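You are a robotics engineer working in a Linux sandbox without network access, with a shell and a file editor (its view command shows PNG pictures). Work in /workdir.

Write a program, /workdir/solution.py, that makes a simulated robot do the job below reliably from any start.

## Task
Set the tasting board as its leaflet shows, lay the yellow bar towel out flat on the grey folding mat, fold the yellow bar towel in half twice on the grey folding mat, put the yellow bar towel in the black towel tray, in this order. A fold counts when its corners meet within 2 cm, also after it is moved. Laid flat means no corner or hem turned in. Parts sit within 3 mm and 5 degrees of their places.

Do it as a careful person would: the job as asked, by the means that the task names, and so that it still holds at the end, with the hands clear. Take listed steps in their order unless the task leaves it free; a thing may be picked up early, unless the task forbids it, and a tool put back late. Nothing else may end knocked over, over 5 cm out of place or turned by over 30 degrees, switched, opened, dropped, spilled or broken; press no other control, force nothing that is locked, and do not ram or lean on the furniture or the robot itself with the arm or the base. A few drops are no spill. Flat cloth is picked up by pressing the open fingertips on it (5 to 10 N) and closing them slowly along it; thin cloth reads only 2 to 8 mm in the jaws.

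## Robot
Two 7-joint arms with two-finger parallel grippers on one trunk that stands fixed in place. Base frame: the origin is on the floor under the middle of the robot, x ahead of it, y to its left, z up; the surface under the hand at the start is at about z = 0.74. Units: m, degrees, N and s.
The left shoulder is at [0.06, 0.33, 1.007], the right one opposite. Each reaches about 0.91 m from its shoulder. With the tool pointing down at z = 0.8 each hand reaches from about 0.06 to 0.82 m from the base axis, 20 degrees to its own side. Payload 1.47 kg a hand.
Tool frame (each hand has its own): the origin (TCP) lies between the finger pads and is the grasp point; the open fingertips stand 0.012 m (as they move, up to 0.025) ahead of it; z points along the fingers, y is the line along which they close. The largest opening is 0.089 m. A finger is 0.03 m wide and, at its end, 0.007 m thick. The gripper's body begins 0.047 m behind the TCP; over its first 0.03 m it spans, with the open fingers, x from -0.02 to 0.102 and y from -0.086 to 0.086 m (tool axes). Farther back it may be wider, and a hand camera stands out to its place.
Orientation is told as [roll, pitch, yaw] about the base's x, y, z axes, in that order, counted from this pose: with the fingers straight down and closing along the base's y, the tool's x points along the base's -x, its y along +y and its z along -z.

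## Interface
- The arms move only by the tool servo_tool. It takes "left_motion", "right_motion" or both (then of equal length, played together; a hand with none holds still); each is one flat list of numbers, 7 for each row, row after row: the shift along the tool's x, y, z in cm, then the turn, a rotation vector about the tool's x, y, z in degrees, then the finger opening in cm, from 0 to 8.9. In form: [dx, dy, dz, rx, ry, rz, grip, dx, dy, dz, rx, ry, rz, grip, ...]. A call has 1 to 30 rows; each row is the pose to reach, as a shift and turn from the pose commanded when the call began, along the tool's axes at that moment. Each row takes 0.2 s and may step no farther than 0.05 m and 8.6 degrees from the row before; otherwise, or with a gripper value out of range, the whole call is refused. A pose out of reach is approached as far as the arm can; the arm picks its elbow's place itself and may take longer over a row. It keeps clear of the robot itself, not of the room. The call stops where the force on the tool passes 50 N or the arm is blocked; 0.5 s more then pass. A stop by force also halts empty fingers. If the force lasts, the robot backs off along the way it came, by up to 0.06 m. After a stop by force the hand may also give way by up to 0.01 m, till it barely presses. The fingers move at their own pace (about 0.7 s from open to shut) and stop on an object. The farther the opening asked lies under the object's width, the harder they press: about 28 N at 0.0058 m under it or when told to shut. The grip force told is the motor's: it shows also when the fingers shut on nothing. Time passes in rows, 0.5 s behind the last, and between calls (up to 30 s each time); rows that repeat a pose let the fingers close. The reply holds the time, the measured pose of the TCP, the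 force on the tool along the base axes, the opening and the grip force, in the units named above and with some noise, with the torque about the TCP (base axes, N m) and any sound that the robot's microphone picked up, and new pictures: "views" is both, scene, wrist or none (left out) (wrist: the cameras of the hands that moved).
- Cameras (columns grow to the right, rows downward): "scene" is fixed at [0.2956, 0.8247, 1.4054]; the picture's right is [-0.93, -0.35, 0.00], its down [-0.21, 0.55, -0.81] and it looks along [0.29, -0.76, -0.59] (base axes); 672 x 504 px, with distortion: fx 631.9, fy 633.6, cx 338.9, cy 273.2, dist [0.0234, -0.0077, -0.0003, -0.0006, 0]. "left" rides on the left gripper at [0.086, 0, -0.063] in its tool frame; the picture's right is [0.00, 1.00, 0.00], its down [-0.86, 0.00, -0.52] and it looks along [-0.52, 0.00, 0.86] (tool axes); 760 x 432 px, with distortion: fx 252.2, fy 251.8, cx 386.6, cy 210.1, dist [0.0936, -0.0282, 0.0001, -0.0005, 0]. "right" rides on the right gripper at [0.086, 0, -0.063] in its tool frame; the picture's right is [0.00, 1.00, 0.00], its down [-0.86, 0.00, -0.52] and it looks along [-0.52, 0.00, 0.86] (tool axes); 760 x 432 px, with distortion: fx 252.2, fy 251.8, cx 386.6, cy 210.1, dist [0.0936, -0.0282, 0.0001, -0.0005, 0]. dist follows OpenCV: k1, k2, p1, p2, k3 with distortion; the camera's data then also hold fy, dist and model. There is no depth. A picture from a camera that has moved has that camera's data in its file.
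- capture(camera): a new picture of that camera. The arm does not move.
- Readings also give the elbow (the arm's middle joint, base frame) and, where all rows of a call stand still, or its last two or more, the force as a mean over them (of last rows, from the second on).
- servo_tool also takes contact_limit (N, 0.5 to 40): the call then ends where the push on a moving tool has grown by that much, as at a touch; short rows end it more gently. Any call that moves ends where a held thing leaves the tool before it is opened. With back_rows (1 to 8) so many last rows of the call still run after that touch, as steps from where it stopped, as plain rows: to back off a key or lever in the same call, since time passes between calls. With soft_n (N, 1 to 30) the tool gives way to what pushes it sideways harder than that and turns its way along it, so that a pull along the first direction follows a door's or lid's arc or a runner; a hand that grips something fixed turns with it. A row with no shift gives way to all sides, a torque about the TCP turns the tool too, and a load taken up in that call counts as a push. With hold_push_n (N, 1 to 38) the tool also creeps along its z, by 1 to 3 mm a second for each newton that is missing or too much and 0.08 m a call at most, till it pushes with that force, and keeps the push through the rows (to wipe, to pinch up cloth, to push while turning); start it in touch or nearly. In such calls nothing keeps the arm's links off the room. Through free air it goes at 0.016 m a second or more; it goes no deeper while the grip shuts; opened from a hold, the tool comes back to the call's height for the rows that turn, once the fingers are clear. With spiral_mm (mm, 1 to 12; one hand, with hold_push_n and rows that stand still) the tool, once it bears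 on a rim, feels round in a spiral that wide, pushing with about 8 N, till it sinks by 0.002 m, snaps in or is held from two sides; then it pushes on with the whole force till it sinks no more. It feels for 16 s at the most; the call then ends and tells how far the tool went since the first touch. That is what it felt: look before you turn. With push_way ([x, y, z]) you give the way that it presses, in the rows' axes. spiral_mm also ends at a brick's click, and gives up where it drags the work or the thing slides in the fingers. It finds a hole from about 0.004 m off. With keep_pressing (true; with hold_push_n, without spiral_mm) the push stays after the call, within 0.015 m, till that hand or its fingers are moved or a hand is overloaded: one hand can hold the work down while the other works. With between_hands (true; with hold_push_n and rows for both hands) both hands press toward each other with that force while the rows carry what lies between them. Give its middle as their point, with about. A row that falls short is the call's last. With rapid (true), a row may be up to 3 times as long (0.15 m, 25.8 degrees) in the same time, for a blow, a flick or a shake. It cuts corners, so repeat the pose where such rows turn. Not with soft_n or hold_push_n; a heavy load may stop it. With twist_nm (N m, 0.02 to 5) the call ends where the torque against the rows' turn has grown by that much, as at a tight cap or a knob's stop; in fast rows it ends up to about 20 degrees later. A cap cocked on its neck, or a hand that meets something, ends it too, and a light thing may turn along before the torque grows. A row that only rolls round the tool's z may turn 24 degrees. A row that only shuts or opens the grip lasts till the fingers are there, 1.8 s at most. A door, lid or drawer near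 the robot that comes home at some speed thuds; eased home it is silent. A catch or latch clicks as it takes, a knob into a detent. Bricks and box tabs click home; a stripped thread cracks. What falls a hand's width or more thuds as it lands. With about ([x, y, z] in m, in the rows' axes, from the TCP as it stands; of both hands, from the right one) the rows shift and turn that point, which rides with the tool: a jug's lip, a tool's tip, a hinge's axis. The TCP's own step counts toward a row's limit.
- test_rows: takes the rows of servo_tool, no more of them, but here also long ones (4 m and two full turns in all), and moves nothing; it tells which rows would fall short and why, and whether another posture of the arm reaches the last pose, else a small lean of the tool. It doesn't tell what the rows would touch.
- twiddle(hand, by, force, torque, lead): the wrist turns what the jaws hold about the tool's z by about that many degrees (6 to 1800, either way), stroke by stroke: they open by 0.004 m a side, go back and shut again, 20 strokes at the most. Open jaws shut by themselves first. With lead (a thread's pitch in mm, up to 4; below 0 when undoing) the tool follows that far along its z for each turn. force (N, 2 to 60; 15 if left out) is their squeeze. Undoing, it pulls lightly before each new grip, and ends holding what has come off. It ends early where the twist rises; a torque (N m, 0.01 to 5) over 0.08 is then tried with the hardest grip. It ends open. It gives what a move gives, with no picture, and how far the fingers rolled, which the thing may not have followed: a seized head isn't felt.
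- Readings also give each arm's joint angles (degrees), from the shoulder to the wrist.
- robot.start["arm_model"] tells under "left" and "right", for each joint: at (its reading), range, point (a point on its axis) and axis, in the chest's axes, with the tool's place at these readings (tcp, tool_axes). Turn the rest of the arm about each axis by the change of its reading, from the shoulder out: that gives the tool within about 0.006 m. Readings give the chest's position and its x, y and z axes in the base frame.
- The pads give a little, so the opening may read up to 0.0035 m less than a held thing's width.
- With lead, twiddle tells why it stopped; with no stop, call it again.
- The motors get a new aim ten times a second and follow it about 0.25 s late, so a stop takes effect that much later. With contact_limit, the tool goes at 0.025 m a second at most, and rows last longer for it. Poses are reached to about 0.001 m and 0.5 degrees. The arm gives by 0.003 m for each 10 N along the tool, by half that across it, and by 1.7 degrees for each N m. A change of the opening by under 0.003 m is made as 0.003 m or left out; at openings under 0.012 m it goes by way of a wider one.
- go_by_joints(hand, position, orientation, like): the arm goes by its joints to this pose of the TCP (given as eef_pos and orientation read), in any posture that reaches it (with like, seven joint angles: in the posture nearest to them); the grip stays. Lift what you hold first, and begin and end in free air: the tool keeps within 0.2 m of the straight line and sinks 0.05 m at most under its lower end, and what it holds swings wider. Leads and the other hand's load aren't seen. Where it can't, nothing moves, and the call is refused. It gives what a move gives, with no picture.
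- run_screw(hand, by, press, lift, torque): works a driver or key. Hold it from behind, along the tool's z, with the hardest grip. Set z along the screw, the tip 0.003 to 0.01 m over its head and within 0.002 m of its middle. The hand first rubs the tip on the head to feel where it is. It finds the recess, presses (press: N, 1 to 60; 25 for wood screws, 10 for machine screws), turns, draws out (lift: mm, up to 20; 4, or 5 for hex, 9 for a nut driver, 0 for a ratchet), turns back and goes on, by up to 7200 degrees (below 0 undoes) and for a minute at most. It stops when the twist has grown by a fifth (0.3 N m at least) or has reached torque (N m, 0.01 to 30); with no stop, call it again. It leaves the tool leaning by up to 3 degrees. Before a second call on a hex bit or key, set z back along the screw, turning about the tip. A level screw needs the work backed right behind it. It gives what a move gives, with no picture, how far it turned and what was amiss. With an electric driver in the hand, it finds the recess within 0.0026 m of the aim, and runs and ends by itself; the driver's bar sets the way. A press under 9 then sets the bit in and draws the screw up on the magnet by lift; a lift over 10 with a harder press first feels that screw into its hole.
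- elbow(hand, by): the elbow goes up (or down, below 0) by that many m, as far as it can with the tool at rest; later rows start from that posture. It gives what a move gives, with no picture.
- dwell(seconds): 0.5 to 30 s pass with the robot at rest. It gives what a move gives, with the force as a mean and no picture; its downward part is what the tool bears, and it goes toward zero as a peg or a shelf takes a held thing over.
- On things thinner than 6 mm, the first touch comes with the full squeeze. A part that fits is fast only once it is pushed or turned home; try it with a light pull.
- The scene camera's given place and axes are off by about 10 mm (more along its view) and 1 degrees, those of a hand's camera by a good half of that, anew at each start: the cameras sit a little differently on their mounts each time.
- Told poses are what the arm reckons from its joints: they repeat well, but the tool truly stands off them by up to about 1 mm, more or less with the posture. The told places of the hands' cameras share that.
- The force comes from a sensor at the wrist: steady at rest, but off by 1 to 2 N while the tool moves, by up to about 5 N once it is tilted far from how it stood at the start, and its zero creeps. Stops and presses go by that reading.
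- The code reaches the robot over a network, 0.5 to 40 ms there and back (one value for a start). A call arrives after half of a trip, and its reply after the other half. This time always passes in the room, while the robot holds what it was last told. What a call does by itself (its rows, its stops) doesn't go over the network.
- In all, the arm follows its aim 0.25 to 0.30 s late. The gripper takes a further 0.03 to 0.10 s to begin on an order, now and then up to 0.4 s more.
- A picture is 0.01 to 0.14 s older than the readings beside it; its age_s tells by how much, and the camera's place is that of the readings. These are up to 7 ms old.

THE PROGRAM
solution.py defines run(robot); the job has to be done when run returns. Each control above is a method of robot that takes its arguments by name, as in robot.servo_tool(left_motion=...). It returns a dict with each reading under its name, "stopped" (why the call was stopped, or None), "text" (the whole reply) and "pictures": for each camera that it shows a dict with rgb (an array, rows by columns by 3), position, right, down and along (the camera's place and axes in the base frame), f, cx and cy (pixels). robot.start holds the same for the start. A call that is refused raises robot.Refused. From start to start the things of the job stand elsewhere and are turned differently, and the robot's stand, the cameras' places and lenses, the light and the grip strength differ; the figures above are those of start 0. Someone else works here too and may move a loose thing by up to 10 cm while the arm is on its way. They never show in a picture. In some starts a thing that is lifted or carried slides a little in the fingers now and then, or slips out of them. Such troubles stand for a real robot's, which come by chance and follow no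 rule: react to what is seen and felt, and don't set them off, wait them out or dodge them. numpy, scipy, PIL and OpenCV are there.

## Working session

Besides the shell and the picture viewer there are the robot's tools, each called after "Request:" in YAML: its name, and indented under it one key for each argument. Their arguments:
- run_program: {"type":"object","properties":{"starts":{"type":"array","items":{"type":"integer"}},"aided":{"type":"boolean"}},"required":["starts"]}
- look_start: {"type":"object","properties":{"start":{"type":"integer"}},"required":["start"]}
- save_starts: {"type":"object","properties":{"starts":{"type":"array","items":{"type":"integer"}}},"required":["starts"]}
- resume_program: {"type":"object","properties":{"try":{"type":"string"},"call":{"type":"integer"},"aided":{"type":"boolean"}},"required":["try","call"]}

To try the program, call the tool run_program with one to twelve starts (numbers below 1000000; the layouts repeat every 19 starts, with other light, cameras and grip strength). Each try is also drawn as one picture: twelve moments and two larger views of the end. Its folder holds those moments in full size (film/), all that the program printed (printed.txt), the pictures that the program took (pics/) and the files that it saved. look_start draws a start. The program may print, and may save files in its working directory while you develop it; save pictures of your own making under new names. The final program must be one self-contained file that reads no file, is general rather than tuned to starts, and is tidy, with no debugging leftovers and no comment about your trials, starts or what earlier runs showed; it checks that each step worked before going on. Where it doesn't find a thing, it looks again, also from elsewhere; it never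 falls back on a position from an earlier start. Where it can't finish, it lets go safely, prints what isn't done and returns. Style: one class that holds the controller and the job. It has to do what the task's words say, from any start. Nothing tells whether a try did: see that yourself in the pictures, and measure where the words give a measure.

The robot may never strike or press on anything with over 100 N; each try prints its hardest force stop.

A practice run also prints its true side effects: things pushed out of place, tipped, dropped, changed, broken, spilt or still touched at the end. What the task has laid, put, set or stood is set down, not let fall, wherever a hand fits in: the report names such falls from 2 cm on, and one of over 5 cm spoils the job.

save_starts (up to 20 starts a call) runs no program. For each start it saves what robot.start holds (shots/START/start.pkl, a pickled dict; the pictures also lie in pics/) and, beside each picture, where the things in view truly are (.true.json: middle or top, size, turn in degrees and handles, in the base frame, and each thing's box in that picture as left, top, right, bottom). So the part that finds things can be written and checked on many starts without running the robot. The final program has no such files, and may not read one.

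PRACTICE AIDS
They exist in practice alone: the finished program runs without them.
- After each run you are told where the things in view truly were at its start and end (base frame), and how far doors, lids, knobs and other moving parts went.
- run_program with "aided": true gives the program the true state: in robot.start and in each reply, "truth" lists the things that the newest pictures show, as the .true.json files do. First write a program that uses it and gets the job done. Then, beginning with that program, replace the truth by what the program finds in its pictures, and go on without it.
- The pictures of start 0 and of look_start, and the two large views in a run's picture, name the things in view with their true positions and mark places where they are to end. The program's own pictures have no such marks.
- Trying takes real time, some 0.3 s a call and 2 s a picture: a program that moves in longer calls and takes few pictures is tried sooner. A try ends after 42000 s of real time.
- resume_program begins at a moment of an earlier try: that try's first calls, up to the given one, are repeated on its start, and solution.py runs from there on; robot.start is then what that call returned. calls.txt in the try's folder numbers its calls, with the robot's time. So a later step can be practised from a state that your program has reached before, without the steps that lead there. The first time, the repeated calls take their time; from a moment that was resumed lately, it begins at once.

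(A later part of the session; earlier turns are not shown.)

```bash
cd /workdir && cat src/30_see.py
```

```text
    # ------------------------------------------------------------------ pictures

    def look(self, camera):
        return self.view(self.robot.capture(camera=camera)['pictures'][camera], camera)

    def view(self, picture, camera):
        """A picture with its camera's data, colour maps and the hand that took it."""
        view = dict(picture, camera=camera, tool=self.tool(camera), width=self.width(camera))
        view['axes'] = np.array([picture['right'], picture['down'], picture['along']])
        view['image'] = cv2.GaussianBlur(picture['rgb'].astype(np.float32), (0, 0), 0.7)
        hue, sat, value = cv2.split(cv2.cvtColor(view['image'] / 255, cv2.COLOR_RGB2HSV))
        hue -= 8 * ramp(value, 0.92, 1) * (hue < 36)    # Glare turns orange toward yellow.
        for name, (middle, spread, least) in HUES.items():
            view[name] = ramp(abs(wrap(hue - middle)), 1.5 * spread, spread) * ramp(sat, least / 2, least)
        view['white'] = ramp(sat, 0.24, 0.12) * ramp(value, 0.2, 0.35)
        weakest = view['image'].min(2)
        view['pale'] = view['white'] * ramp(weakest / np.percentile(weakest, 99.8), 0.4, 0.9)
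        red, _, blue = cv2.split(view['image'])
        cool = (blue - red) / (blue + red + 30)
        view['blue'] = ramp(cool - np.percentile(cool, 90), -0.11, -0.05)
        view['dark'] = ramp(value / np.percentile(value, 70), 0.9, 0.4)
        slopes = [cv2.Sobel(view['image'], -1, *way) for way in ((1, 0), (0, 1))]
        view['edge'] = ramp(norm(np.dstack(slopes), axis=2) / 8, 3, 15)
        view['free'] = ~self.shadow(view, [(self.fingers(view['width']), view['tool'])])
        return view

    @staticmethod
    def fingers(width):
        tip = tip_length(width)
        return {'solids': [np.array([(x, side * (width / 2 + y), tip - back)
                                     for back, thick in ((0, 0.007), (0.04, 0.02), (0.075, 0.04))
                                     for x in (-0.015, 0.015) for y in (0, thick)]) for side in (1, -1)]}

    def project(self, view, points, mount=None):
        """Pixels of points of the base frame; mount is the camera's offset from its told place."""
        mount = self.mount[view['camera']] if mount is None else mount
        seen = (np.asarray(points) - view['position']) @ view['axes'].T - mount[3:]
        seen = seen @ cv2.Rodrigues(mount[:3])[0]
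        depth = np.maximum(seen[..., 2], 1e-3)
        x, y = seen[..., 0] / depth, seen[..., 1] / depth
        k1, k2, p1, p2, _ = view['dist']
        r2 = np.minimum(x * x + y * y, 3.2)
        gain = 1 + k1 * r2 + k2 * r2 * r2
        return np.stack([view['f'] * (x * gain + 2 * p1 * x * y + p2 * (r2 + 2 * x * x)) + view['cx'],
                         view['fy'] * (y * gain + p1 * (r2 + 2 * y * y) + 2 * p2 * x * y) + view['cy']], -1)

    @staticmethod
    def sample(image, pixels):
        pixels = np.atleast_2d(pixels).astype(np.float32)
        flat = pixels.ndim == 2
        values = cv2.remap(image.astype(np.float32, copy=False), pixels[None] if flat else pixels,
                           None, cv2.INTER_LINEAR)
        return values[0] if flat else values

    def shadow(self, view, things, margin=3):
        """Mask of the pixels that the given (shape, pose) pairs cover."""
        mask = np.zeros(view['rgb'].shape[:2], np.uint8)
        for shape, pose in things:
            for solid in shape['solids']:
                pixels = np.clip(self.project(view, carry(pose, solid)), -5000, 5000)
                cv2.fillConvexPoly(mask, cv2.convexHull(pixels.round().astype(np.int32)), 1)
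        return cv2.dilate(mask, np.ones((2 * margin + 1,) * 2, np.uint8)) > 0

    def outline(self, view, shape, pose):
        """Short pieces (start, end; own frame) of the edges that a shape shows in a view."""
        def pieces(line):
            counts = np.ceil(norm(np.diff(line, axis=0), axis=1) / shape['step'] + 1e-9).astype(int)
            marks = np.r_[0, np.cumsum(counts)]
            cuts = np.stack([np.interp(np.arange(marks[-1] + 1), marks, column) for column in line.T], 1)
            return np.stack([cuts[:-1], cuts[1:]], 1)

        def outside(edges, covers):
            for j in covers:
                corners = pixels[j][hulls[j]]
                sides = np.roll(corners, -1, 0) - corners
                offsets = self.project(view, carry(pose, edges.mean(1)))[:, None] - corners
                beyond = offsets[..., 0] * sides[:, 1] - offsets[..., 1] * sides[:, 0]
                edges = edges[(beyond > 0.3 * norm(sides, axis=1)).any(1)]
            return edges

        solids = shape['solids']
        pixels = [self.project(view, carry(pose, solid)).astype(np.float32) for solid in solids]
        hulls = [cv2.convexHull(corners, returnPoints=False).ravel() for corners in pixels]
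        every = range(len(solids))
        return np.concatenate(
            [outside(pieces(line), [j for j in every if solids[j][0, 2] >= line[0, 2]]) for line in shape['lines']]
            + [outside(pieces(solids[i][np.r_[hulls[i], hulls[i][0]]]), [j for j in every if j != i]) for i in every])

    def match(self, view, edges, free, reach, slide):
        """For each piece of edge the nearest edge in the picture: its pixel, normal and weight."""
        start, end = self.project(view, edges).transpose(1, 0, 2)
        middle, along = (start + end) / 2, end - start
        normal = along[:, ::-1] * (1, -1) / (norm(along, axis=1, keepdims=True) + 1e-9)
        shown = (self.sample(free, middle) > 0.99) & (norm(along, axis=1) > 0.5)
        shown &= ((middle > 4) & (middle < vec(*free.shape[::-1]) - 5)).all(1)
        if slide and shown.any():
            shifts = np.array(list(itertools.product(range(-slide, slide + 1), repeat=2)))
            spots = middle[shown] + shifts[:, None]
            step = self.sample(view['image'], spots + normal[shown]) - self.sample(view['image'], spots - normal[shown])
            middle = middle + shifts[np.minimum(norm(step, axis=-1), 40).mean(1).argmax()]
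        offsets = np.arange(-reach - 1, reach + 1.01, 0.5)
        profile = self.sample(view['image'], middle[:, None] + normal[:, None] * offsets[:, None])
        slope = norm(profile[:, 2:] - profile[:, :-2], axis=-1)
        before, here, after, offsets = slope[:, :-2], slope[:, 1:-1], slope[:, 2:], offsets[2:-2]
        peak = (here >= before) & (here >= after)
        best = np.arange(len(here)), (np.minimum(here, 30) * peak * np.exp(-(offsets / reach) ** 2)).argmax(1)
        bend = np.minimum(before[best] - 2 * here[best] + after[best], -1e-3)
        offset = offsets[best[1]] + 0.25 * (before[best] - after[best]) / bend * peak[best]
        weight = ramp(here[best], 3, 12) * peak[best]
        return (middle + normal * offset[:, None])[shown], normal[shown], weight[shown], shown

    def fit(self, views, shape, pose, slack, reaches=(4, 3, 2, 2, 1.5), slide=0, hiders=(), calibrate=False):
        """Move a shape till its edges lie on those in the views.

        slack tells how far it may go along and about its own axes (m, degrees). With calibrate, the
        camera's mount is fitted too. Returns the pose and the share of its edges that were found,
        counted in the direction that has fewest.
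        """
        def moved(x):
            step = np.eye(4)
            step[:3, :3], step[:3, 3] = cv2.Rodrigues(np.radians(x[3:6]))[0], x[:3]
            return pose @ step

        def misfit(x):
            return np.concatenate([((self.project(view, carry(moved(x), points), x[6:]) - found) * normal).sum(1)
                                   for view, points, found, normal, _ in matches])

        camera = views[0]['camera']
        frees = [view['free'] & ~self.shadow(view, hiders) for view in views]
        scale = np.r_[slack, np.full(6, 0.01 * calibrate)]
        loose = np.flatnonzero(scale)
        x = np.r_[np.zeros(6), self.mount[camera]]
        for stage, reach in enumerate(reaches):
            matches = []
            for view, free in zip(views, frees):
                edges = self.outline(view, shape, moved(x))
                *found, shown = self.match(view, carry(moved(x), edges), free, reach, slide * (stage == 0))
                matches.append((view, edges[shown].mean(1), *found))
            weight = np.concatenate([m[-1] for m in matches])
            if weight.sum() < 8:
                return pose, 0.0
            for turn in range(3):
                error = misfit(x)
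                trust = weight if slide and stage == turn == 0 else weight / (1 + (3 * error / reach) ** 2)
                slopes = np.stack([(misfit(x + 1e-3 * scale * (np.arange(12) == i)) - error) * 1e3 for i in loose], 1)
                x[loose] -= scale[loose] * np.linalg.solve(
                    slopes.T * trust @ slopes + np.eye(len(loose)),
                    slopes.T * trust @ error + x[loose] / scale[loose])
            self.mount[camera] = x[6:].copy()
        normals = np.concatenate([m[3] for m in matches])
        found = normals.T * (weight * ramp(abs(misfit(x)), 1.2, 0.6)) @ normals
        return moved(x), float(np.linalg.eigvals(np.linalg.solve(normals.T @ normals + np.eye(2), found)).real.min())

    def level(self, view, image, area, height, cell):
        """An image of a view as it falls on a level plane; rows go along x, columns along y."""
        xs, ys = (np.arange(low, high, cell) for low, high in area)
        grid = np.stack(np.broadcast_arrays(xs[:, None], ys[None], TABLE + height), -1)
        return self.sample(image, self.project(view, grid))

    def candidates(self, views, shape, colour, count):
        """The likeliest poses of a thing on the table, by the clues that all views share."""
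        area, cell = shape['area'], shape['cell']
        layers = []
        for clue, _, points in shape['clues']:
            seen, shown = (sum(self.level(view, image(view), area, points[0, 2], cell) for view in views)
                           for image in (lambda v: v[colour if clue == 'own' else clue] * v['free'],
                                         lambda v: v['free']))
            layers.append(seen / np.maximum(shown, min(3, len(views))))
        scores = []
        for turn in shape['turns']:
            score = 0
            for layer, (_, weight, points) in zip(layers, shape['clues']):
                cells = np.round(carry(frame((0, 0), turn), points)[:, :2] / cell).astype(int)
                half = abs(cells).max()
                kernel = np.zeros((2 * half + 1,) * 2, np.float32)
                np.add.at(kernel, tuple((cells + half).T), weight / len(points))
                score = score + cv2.filter2D(layer, -1, kernel)
            scores.append(score)
        best = np.max(scores, 0)
        peaks = np.argwhere((best == ndimage.maximum_filter(best, 11)) & (best > 0.1))
        peaks = sorted(map(tuple, peaks), key=lambda peak: -best[peak])[:count]
        return [(frame(np.array(area)[:, 0] + cell * vec(*peak),
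                       shape['turns'][np.argmax([score[peak] for score in scores])]), best[peak])
                for peak in peaks]


    def search(self, views, name, area):
        """Find a part in whatever pose it rests: a swarm of poses drifts toward those that suit its clues.

        Returns the pose and the share of its edges that were found.
        """
        def amount(clue, points):
            seen = sum(self.sample(layer, self.project(view, points)) for view, layer in zip(views, layers[clue]))
            return seen[..., 0] / np.maximum(seen[..., 1], 2)

        def rate(axes, feet):
            lowest = (np.vstack(shape['solids']) @ axes[:, 2].T + feet[:, 2]).min(0) - TABLE
            score = sum(weight * amount(clue, feet[:, None] + points @ axes.transpose(0, 2, 1)).mean(1)
                        for clue, weight, points in shape['body'])
            return score - 30 * np.maximum(abs(lowest - 0.01) - 0.011, 0) - 0.3 * (axes[:, 2, 2] < -0.8)

        def swarm(places):
            turns = Rotation.from_quat(self.dice.normal(size=(len(places), 4)))
            for spread in np.geomspace(1, 0.06, 14):
                kept = np.repeat(np.argsort(-rate(turns.as_matrix(), places - turns.apply(middle)))[:150], 8)
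                noise = self.dice.normal(0, spread, (len(kept), 6))
                noise[::8] = 0
                places, turns = places[kept] + 0.008 * noise[:, :3], turns[kept] * Rotation.from_rotvec(0.4 * noise[:, 3:])
            return places[0], turns[0]

        def settle(place, turn, slide=0):
            pose = np.eye(4)
            pose[:3, :3], pose[:3, 3] = turn.as_matrix(), place - turn.apply(middle)
            for slide in sorted({slide, 0}, reverse=True):
                pose, share = self.fit(views, {**shape, 'lines': []}, pose, slack, slide=slide, hiders=self.others(name))
            return rate(pose[None, :3, :3], pose[None, :3, 3])[0] * share, pose, share

        shape, colour, _ = PARTS[name]
        middle, slack = vec(0, 0, shape['height'] / 2), (0.003, 0.003, 0.003, 5, 5, 5 * (shape is SIGN))
        frees = [view['free'] & ~self.shadow(view, self.others(name), 0) for view in views]
        layers = {clue: [np.dstack([view[colour if clue == 'own' else clue] * free, free]) for view, free in zip(views, frees)]
                  for clue, _, _ in shape['body']}
        main = shape['body'][0][0]
        places = self.dice.uniform(*np.array([*area, (TABLE + 0.004, TABLE + 0.05)]).T, (300, 300, 3))
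        around = np.mean([amount(main, places + (*0.04 * unit(way), 0)) for way in range(0, 360, 90)], 0)
        places = places.reshape(-1, 3)[np.argsort((around - amount(main, places)).ravel())[:400]]
        found = []
        for _ in range(8):
            near = places[norm(places - places[0], axis=1) < 0.04]
            found.append(settle(*swarm(near[self.dice.integers(len(near), size=3000)])))
            places = places[np.argsort(norm(places - places[0], axis=1) < 0.015, kind='stable')]
        # The clues hardly tell which way a squat part lies; its edges do.
        xy = carry(max(found, key=lambda entry: entry[0])[1], middle)[:2]
        found += [settle(vec(*xy, TABLE + shape['width'] / 2), Rotation.from_euler('xz', (90, way), degrees=True), 7)
                  for way in range(0, 360, 24)]
        return max(found, key=lambda entry: entry[0])[1:]

    def find_flat(self, views, shape, least):
        """The pose of the mat or the tray, or None if less than that share of its edges shows."""
        for pose, _ in self.candidates(views, shape, None, 3):
            pose, share = self.fit(views, shape, pose, (0.01, 0.01, 0, 0, 0, 3), hiders=self.others())
            if share > least:
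                return pose
        return None

    def calibrate(self, views, shape, pose, slack):
        """Fit a camera's mount along with a shape, from several beginnings. Returns the pose and its share."""
        camera, fits = views[0]['camera'], []
        for first in (12, 5):
            self.mount[camera], moved = np.zeros(6), pose
            for slide in (first, 6, 3):
                moved, share = self.fit(views, shape, moved, slack, slide=slide, hiders=self.others(), calibrate=True)
                fits.append((moved, share, self.mount[camera]))
        pose, share, self.mount[camera] = max(fits, key=lambda fit: fit[1])
        self.note('calibrate', share, self.mount[camera] * 1000)
        return pose, share
```

```bash
cd /workdir && cat src/40_board.py; cat dev/dbg.py
```

```text
    # ------------------------------------------------------------------ the tasting board

    def seat(self, name):
        return self.board @ frame(PARTS[name][2], z=PARTS[name][0]['floor'])

    def seated(self, name):
        """Whether the part was last seen standing in its place."""
        if not self.stands(name):
            return False
        offset = np.linalg.inv(self.seat(name)) @ self.parts[name]
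        square = PARTS[name][0] is not SIGN or abs(wrap(heading(offset[:2, 0]), 180)) < 4
        return square and norm(offset[:3, 3]) < 0.0028

    def stands(self, name):
        """Whether the part was last seen standing on the table or on the floor of its seat."""
        return name in self.parts and self.parts[name][2, 2] > 1 - 1e-9

    def others(self, name=None):
        """Shapes and poses of all parts but the named one."""
        things = [(PARTS[other][0], pose) for other, pose in self.parts.items() if other != name]
        if self.held and self.held[0] != name:
            things.append((PARTS[self.held[0]][0], self.tool(LEFT) @ self.held[1]))
        return things

    def fit_part(self, views, name, pose, slide=0, hiders=()):
        """Fit an upright part near a pose. A sign is tried at several places along its plate, and turns."""
        shape = PARTS[name][0]
        slack = 0.005, 0.005, 0, 0, 0, 8 * (shape is SIGN)
        best = self.fit(views, shape, pose, slack, slide=slide, hiders=hiders)
        for along, turn in ((0.004, 0), (-0.004, 0), (0, 9), (0, -9), (0.008, 0), (-0.008, 0)):
            if shape is SIGN and best[1] < 0.8:
                other = self.fit(views, shape, pose @ frame((along, 0), turn, 0), slack, slide=slide, hiders=hiders)
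                best = max(best, other, key=lambda fit: fit[1])
        return best

    def fit_board(self, views, slide=0):
        """Bring the board's pose up to date; False if it isn't where it was."""
        pose, share = self.fit(views, BOARD, self.board, (0.01, 0.01, 0, 0, 0, 3), slide=slide, hiders=self.others())
        if share > 0.6:
            self.board = pose
        return share > 0.6

    def look_around(self, xy, yaws):
        """Close views of a place from several sides."""
        views = []
        for yaw in yaws:
            self.travel({LEFT: aim(xy + 0.03 * unit(yaw), 0.92, yaw, -8 * unit(yaw))}, grip=OPEN)
            views.append(self.look(LEFT))
        return views

    def find_board(self, views):
        """Find the board. The first time, it also serves to calibrate the left hand's camera."""
        slack, fits, mount = (0.02, 0.02, 0, 0, 0, 5), [], self.mount[LEFT]
        for (pose, _), flip in itertools.product(self.candidates(views, BOARD, None, 2), (0, 180)):
            fits.append(self.fit(views, BOARD, pose @ frame((0, 0), flip, 0), slack, slide=10, calibrate=self.board is None))
            self.mount[LEFT] = mount
        pose, share = max(fits, key=lambda fit: fit[1], default=(None, 0))
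        if share > 0.3 and self.board is None:
            pose, share = self.calibrate(views + self.look_around(pose[:2, 3], (270, 180, 90)), BOARD, pose, slack)
        if share < (0.65 if self.board is None else 0.42):
            return False
        self.board = pose
        return True

    def find_part(self, views, name):
        shape, colour, _ = PARTS[name]
        if self.coloured(views, name, self.seat(name)):
            pose, share = self.fit_part(views, name, self.seat(name))
            if share > 0.48:
                return pose
        for pose, score in self.candidates(views, shape, colour, 4):
            pose, share = self.fit_part(views, name, pose)
            if share > 0.42 and share * score > 0.22 and self.coloured(views, name, pose):
                return pose
        return None

    def coloured(self, views, name, pose):
        """Whether what stands at a pose has the part's colour."""
        shape, colour, _ = PARTS[name]
        points = carry(pose, np.vstack([clue[2] for clue in shape['clues'][:2]]))

        def amount(kind):
            return sum(self.sample(view[kind] * view['free'], self.project(view, points)).sum() for view in views)
        rivals = max(amount(other) for other in COLUMNS if other != colour)
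        return amount(colour) > max(rivals, 0.07 * amount('free'))

    def survey(self, wanted):
        """Find the board and the parts from above; look from other places too while a wanted one is missing."""
        views = []
        for shift, height in (((0, 0), 1.06), ((0.08, -0.1), 1.04), ((-0.04, 0.05), 1.02), ((0.15, 0), 1.08)):
            views = views[-2:]
            for *xy, yaw in ((0.38, 0.19, 90), (0.45, 0.12, 180), (0.45, 0.38, 180), (0.38, 0.40, 270)):
                self.travel({LEFT: aim(vec(*xy) + shift, height, yaw)}, grip=None if self.held else OPEN)
                views.append(self.look(LEFT))
            if not self.find_board(views):
                continue
            found = {name: self.find_part(views, name) for name in PARTS if not (self.held and self.held[0] == name)}
            self.parts = {name: pose for name, pose in found.items() if pose is not None}
            for name in [name for name in found if name not in self.parts]:
                pose, share = self.search(views, name, PARTS_AREA)
                self.note('search', name, share, pose[:3, 3], pose[:3, 2])
                if share > 0.42:
                    self.parts[name] = pose
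            if self.mat is None:
                self.mat = self.find_flat(views, MAT, 0.55)
            if self.mat is not None and all(name in self.parts for name in wanted):
                return views
        missing = [name for name in wanted if name not in self.parts] + ['board or the mat']
        raise RuntimeError(f'cannot find the {missing[0]}')

    def grips(self, name):
        """The ways to take a part as it stands or lies: tool pose in the part's frame, width, and a bonus."""
        shape, down = PARTS[name][0], -self.parts[name][2, :3]
        if down[2] < -0.8:
            height = shape['hold'] + tip_length(shape['width'])
            return [(matrix(aim((0, 0), height, turn)), shape['width'], 0)
                    for turn in range(0, 360, 180 if shape is SIGN else 10)]
        grips = []
        for (height, width), side, lean in itertools.product(shape['waists'], (1, -1), (0, -25)):
            y = side * np.cross(down, (0, 0, 1))
            if shape is SIGN:
                y, width = (vec(side, 0, 0), width) if abs(down[0]) < 0.7 else (vec(0, side, 0), shape['width'])
            y /= norm(y)
            z = np.cross(np.cross(y, down), y)
            z /= norm(z)
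            grip = np.eye(4)
            grip[:3, :3] = np.c_[np.cross(y, z), y, z] @ Rotation.from_euler('y', lean, degrees=True).as_matrix()
            depth = shape['depth'] + 0.015 * np.sin(np.radians(lean))
            grip[:3, 3] = (0, 0, height) + depth * z - tip_length(width) * grip[:3, 2]
            best = height == shape['waists'][0][0] and grip[2, 0] > 0
            if best or not lean:
                grips.append((grip, width, 0.002 * best - lean * 2e-4))
        return grips

    def room(self, name, tool, opening):
        """The least gap between the open hand and the things around a part, and which thing that is."""
        things = {'board': carry(self.board, BOARD['clues'][0][2])}
        for other in self.parts.keys() - {name}:
            solids = [solid[::1 + len(solid) // 32] for solid in PARTS[other][0]['solids']]
            things[other] = carry(self.parts[other], np.vstack([np.vstack(s + s[:, None]) / 2 for s in solids]))
        tip = tip_length(opening)
        boxes = (-0.015, 0.015, opening / 2 + 0.012, tip), (-0.02, 0.02, opening / 2 + 0.035, tip - 0.05), (0, 0.102, 0.04, -0.047)
        gaps = []
        for other, points in things.items():
            x, y, z = carry(np.linalg.inv(tool), points).T
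            gaps += [(np.max([low - x, x - high, abs(y) - half, z - end], 0).min(), other) for low, high, half, end in boxes]
        return min(gaps)

    def choose_grip(self, name, skip=0):
        """The roomiest grip within reach (or a later one): pose in the part's frame, width, gap and nearest thing."""
        ranked = []
        for grip, width, bonus in self.grips(name):
            middle = easy_yaw(LEFT, self.parts[name][:2, 3])
            pose = unmatrix(self.parts[name] @ grip, middle)
            gap, nearest = self.room(name, matrix(pose), width + PLAY)
            ranked.append((min(gap, 0.015) + bonus * (gap > 0.003) - abs(pose[3] - middle) * 2e-5, pose, grip, width, gap, nearest))
        ranked.sort(key=lambda entry: -entry[0])
        ranked = (ranked * 3)[skip % 3:][:len(ranked)]
        for last in (False, True):
            for _, pose, *choice in ranked:
                if self.reaches(LEFT, aim(pose, 0.93, pose[3]), pose):
                    return choice
            if not last:
                self.untangle(LEFT, ranked[0][1][3])
        return ranked[0][2:]

    def close_on(self, name, grip, width, short=0.004):
        """From just behind a grip, feel down to it and shut. It may end that much short. Returns whether the part is held."""
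        goal = unmatrix(self.parts[name] @ grip, self.told[LEFT][3])
        if self.feel(LEFT, goal, 3, pace=0.005):
            self.go(LEFT, self.shifted(LEFT, up=0.0007 + tip_length(width) - tip_length(width + PLAY)))
        if norm(self.pose(LEFT)[:3] - goal[:3]) < short:
            self.play({LEFT: [(self.told[LEFT], w) for w in (max(width + 0.004, 0.013), *[max(width - 0.008, 0)] * 3)]})
            if -0.0045 < self.width(LEFT) - width < 0.004:
                in_hand = np.linalg.inv(self.tool(LEFT)) @ self.parts.pop(name)
                in_hand[1, 3] = 0
                self.held = name, in_hand
                return True
        self.go(LEFT, grip=width + PLAY, rest=3)
        return False

    def take_part(self, name):
        """Take a standing part by its top; False if it was gone or the fingers missed it."""
        def above(z, turn=0):
            pose = unmatrix(self.parts[name] @ grip, yaw)
            return aim(pose, z, pose[3] + turn)

        shape = PARTS[name][0]
        grip, width, _, _ = self.choose_grip(name)
        middle = easy_yaw(LEFT, self.parts[name][:2, 3])
        yaw = unmatrix(self.parts[name] @ grip, middle)[3]
        self.travel({LEFT: above(0.88, 50 * np.sign(middle - yaw) * (shape is SIGN))}, clear=0.9, grip=OPEN)
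        views = []
        for last in (False, True):
            views.append(self.look(LEFT))
            pose, share = self.fit_part(views, name, self.parts[name], slide=0 if last else 5)
            self.note('take', name, share, (pose - self.parts[name])[:2, 3] * 1000)
            if share < 0.45 or not self.coloured(views[-1:], name, pose):
                return False
            self.parts[name] = pose
            if not last:
                self.go(LEFT, above(0.875), grip=width + PLAY, rest=2)
                self.go(LEFT, above(pose[2, 3] + shape['height'] + 0.036), rest=1)
        self.go(LEFT, above(self.pose(LEFT)[2]))
        return self.close_on(name, grip, width)

    def take_fallen(self, name, attempt):
        """Take a part that lies or leans, after clearing away a part that is in the way."""
        shape = PARTS[name][0]
        xy = carry(self.parts[name], (0, 0, shape['height'] / 2))[:2]
        views = self.look_around(xy, easy_yaw(LEFT, xy) + vec(110, 0, -110) + 25 * (attempt % 3 - 1))
        pose, share = self.search(views, name, np.c_[xy - 0.07, xy + 0.07])
        self.note('fallen', name, share, pose[:3, 3], pose[:3, 2])
        if share < 0.4:
            return False
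        self.parts[name] = pose
        grip, width, gap, nearest = self.choose_grip(name, attempt)
        self.note('grip', width, gap, nearest, unmatrix(pose @ grip, 180))
        if gap < 0.001 and self.stands(nearest):
            if self.take_part(nearest):
                self.put_aside()
            return False
        behind = unmatrix(pose @ grip @ frame((0, 0), z=-0.05), easy_yaw(LEFT, xy))
        self.travel({LEFT: behind}, grip=width + PLAY)
        return self.close_on(name, grip, width, short=shape['depth'] + 0.002)

    def put_aside(self):
        """Put the held part on a free spot of the mat: standing if the grip allows it, else lying ready for that."""
        name, in_hand = self.held
        shape = PARTS[name][0]
        tilt = np.degrees(np.arctan2(in_hand[0, 2], -in_hand[2, 2]))
        stand = -30 < tilt < 74
        lean = tilt if stand else np.clip(tilt - 90 * np.sign(tilt), -25, 65)
        yaw = 150 if tilt > -30 else -30
        around = np.vstack([carry(self.board, BOARD['clues'][0][2])] + [pose[:3, 3] for pose in self.parts.values()])
        spots = sorted((vec(x, y) for x in (0.36, 0.42, 0.48) for y in np.arange(-0.06, -0.25, -0.02)),
                       key=lambda spot: norm(spot - SHOULDER[LEFT]))
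        spot = max(spots, key=lambda spot: min(norm(around[:, :2] - spot, axis=1).min(), 0.14,
                                               norm(around[:, :2] - spot - 0.15 * unit(150), axis=1).min() + 0.04))
        down = aim(spot, 0, yaw, -lean * unit(yaw))
        down[:2] += spot - carry(matrix(down) @ in_hand, (0, 0, shape['height']))[:2]
        down[2] = TABLE - carry(matrix(down) @ in_hand, np.vstack(shape['solids']))[:, 2].min()
        self.note('aside', name, tilt, down)
        if self.travel({LEFT: down + (0, 0, 0.025, 0, 0, 0)}) or self.width(LEFT) > self.grip[LEFT] + 0.003:
            self.feel(LEFT, aim(self.told[LEFT], down[2] - 0.01, yaw, self.told[LEFT][4:]), 2.5, pace=0.003)
            pose = self.tool(LEFT) @ in_hand
            self.parts[name] = frame(pose[:2, 3], heading(pose[:2, 0])) if stand else pose
            self.go(LEFT, grip=max(self.width(LEFT) + PLAY, 0.07), rest=4)
            self.go(LEFT, unmatrix(self.tool(LEFT) @ frame((0, 0), z=-0.06), yaw), pace=0.02)
        self.held = None

    def check_held(self, view):
        """See how the part sits in the fingers now, as it may have slid down; False if it is no longer there."""
        name, in_hand = self.held
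        shape = PARTS[name][0]
        if self.width(LEFT) < shape['width'] - 0.005:
            return False
        slack = 0.001, 0.001, 0.001, 0.5, 0.5, 0.5 * (shape is SIGN)
        fits = [self.fit([view], shape, frame((0, 0), z=-drop) @ view['tool'] @ in_hand, slack)
                for drop in np.arange(0, 0.02, 0.002)]
        pose, share = max([(fits[0][0], fits[0][1] + 0.1)] + fits, key=lambda fit: fit[1])
        self.note('held', name, share, (np.linalg.inv(view['tool']) @ pose - in_hand)[:3, 3] * 1000)
        self.held = name, np.linalg.inv(view['tool']) @ pose
        return True

    def seat_yaw(self, name):
        """The hand's yaw at a part's place: its fingers close across the board."""
        middle = easy_yaw(LEFT, self.seat(name)[:2, 3])
        return middle + wrap(heading(self.board[:2, 0]) - middle, 180)

    def over_seat(self, name, yaw, gap):
        """The hand's pose that holds the part upright with its foot that far over its seat."""
        in_hand = self.held[1]
        part = matrix(aim((0, 0), 0, yaw)) @ in_hand
        turn = heading(part[:2, 0]) - heading(self.board[:2, 0])
        if PARTS[name][0] is SIGN:
            turn -= wrap(turn, 180)
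        return unmatrix(self.seat(name) @ frame((0, 0), turn, gap) @ np.linalg.inv(in_hand), yaw)

    def seat_part(self, name):
        """Carry the held part to its place and set it down there; False if it was lost or doesn't go in."""
        shape = PARTS[name][0]
        for attempt in range(5):
            yaw = self.seat_yaw(name)
            over = self.over_seat(name, yaw, shape['rim'] + 0.012)
            far = norm(self.pose(LEFT)[:2] - over[:2]) > 0.006 or abs(self.pose(LEFT)[3] - over[3]) > 5
            self.travel({LEFT: over}, clear=self.over_seat(name, yaw, 0.092)[2] if far else 0)
            view = self.look(LEFT)
            if not self.check_held(view):
                return False
            if not self.fit_board([view], slide=4):
                self.survey([])
                continue
            self.go(LEFT, self.over_seat(name, yaw, shape['rim'] + 0.004), pace=0.01, rest=1)
            self.go(LEFT, self.over_seat(name, yaw, shape['rim'] + 0.002))
            self.feel(LEFT, self.over_seat(name, yaw, -0.004), 2.5, pace=0.002)
            gap = self.pose(LEFT)[2] - self.over_seat(name, yaw, 0)[2]
            self.note('gap', name, gap * 1000, self.reading['left_force'])
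            if gap < 0.45 * shape['rim']:
                self.go(LEFT, grip=shape['width'] + PLAY - 0.002, rest=3)
                self.held, self.parts[name] = None, self.seat(name)
                self.go(LEFT, self.shifted(LEFT, up=0.03), aim(self.told[LEFT], 0.885, self.told[LEFT][3]), pace=0.02)
                return True
        self.put_aside()
        return False

    def confirm(self, name):
        """Whether a close look shows the part standing in its place."""
        self.travel({LEFT: aim(self.seat(name)[:2, 3], 0.885, self.seat_yaw(name))}, clear=0.885, grip=OPEN)
        self.go(LEFT, rest=2)
        view = self.look(LEFT)
        pose, share = self.fit_part([view], name, self.seat(name))
        self.note('set', name, share, (pose - self.seat(name))[:2, 3] * 1000)
        if share > 0.5 and self.fit_board([view]) and self.coloured([view], name, pose):
            self.parts[name] = pose
            return self.seated(name)
        return False

    def set_part(self, name):
        """Bring a part to its place. Returns whether it was not there yet."""
        misses = 0
        for turn in range(10):
            if name not in self.parts:
                self.survey([name])
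            if self.seated(name) or norm((self.parts[name] - self.seat(name))[:3, 3]) < 0.015 and self.confirm(name):
                return turn > 0
            if not self.stands(name) or misses % 3 == 2:
                if self.take_fallen(name, misses):
                    self.put_aside()
                    misses = 0
                    continue
            elif self.take_part(name) and self.seat_part(name) and self.confirm(name):
                return True
            misses += 1
            self.held = None
            self.parts.pop(name, None)
        raise RuntimeError(f'the {name} is not in its place')

    def set_board(self):
        """Put every part in its place, and look the board over till that needs no more handling."""
        for _ in range(4):
            self.survey(PARTS)
            if not any([self.set_part(name) for name in PARTS]):
                return
        raise RuntimeError('not every part stays in its place')
"Records every call so that a try can be replayed offline."
import pickle, numpy as np, os, glob, traceback, time
np.set_printoptions(precision=3,suppress=True,linewidth=220)
def log(*a):
    with open('log.txt','a') as f: print(*[round(x,3) if isinstance(x,float) else x for x in a],file=f)
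class Rec:
    def __init__(s,r):
        s.r=r; s.Refused=r.Refused; s.start=r.start; s.n=0; os.makedirs('rec',exist_ok=True); s.save('start',{},r.start)
    job=None
    def save(s,name,kw,out):
        pickle.dump((name,kw,dict(out)),open('rec/%04d_%s.pkl'%(s.n,name),'wb'))
        if s.job and name=='capture': pickle.dump({k:v for k,v in s.job.__dict__.items() if k not in('robot','reading')},open('rec/state_%04d.pkl'%s.n,'wb'))
        s.n+=1
    def __getattr__(s,name):
        def f(**kw):
            out=getattr(s.r,name)(**kw); s.save(name,kw,out)
            if name=='capture':
                t=[t for t in out.get('truth') or [] if 'towel' in t['name'] and 'own_corners' in t]
                if t:
                    c=np.array(t[0]['own_corners']); d=[np.linalg.norm(c[a]-c[b]) for a,b in ((0,1),(3,2),(0,3),(1,2),(0,2),(1,3))]
                    t=[str(np.round(c*1000).astype(int).tolist()).replace(' ',''),'top',int(t[0]['top_z']*1000),'open',t[0]['lies_open'],'d',*[int(x*1000) for x in d]]
                log('#%d look'%(s.n-1),kw['camera'],*t)
            elif name=='servo_tool':
                ex=[l for l in out['text'].split('\n') if ':' not in l or len(l)>110]
                if ex and 'as much as was asked' not in ex[0] and 'contact_limit' not in kw: log('#%d !!'%(s.n-1),str(ex)[:300])
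            elif name=='test_rows' and 'short' in out['text']: log('#%d test'%(s.n-1),out['text'].replace('\n',' ')[:400])
            return out
        return f
def launch(robot,step=None):
    src=''.join(open(f).read() for f in sorted(glob.glob('/workdir/src/*.py'))); open('main.py','w').write(src)
    g={}; exec(compile(src,'main.py','exec'),g); g['Job'].note=lambda s,*a:log('  t%.0f'%s.reading['time_s'],*a); g['print']=lambda *a:(log('PRINT',*a),print(*a))
    try:
        r=Rec(robot); j=r.job=g['Job'](r)
        if step: step(j,g)
        else: j.run()
    except Exception as e: log(traceback.format_exc()); print('EXC',repr(e)[:100])
def trial(robot,text):
    "Run the text with src and dev/x.py in its namespace; j is the job."
    def step(j,g):
        g.update(j=j,log=log); exec(compile(open('/workdir/dev/x.py').read(),'x.py','exec'),g); exec(compile(text,'trial','exec'),g)
    launch(robot,step)
```

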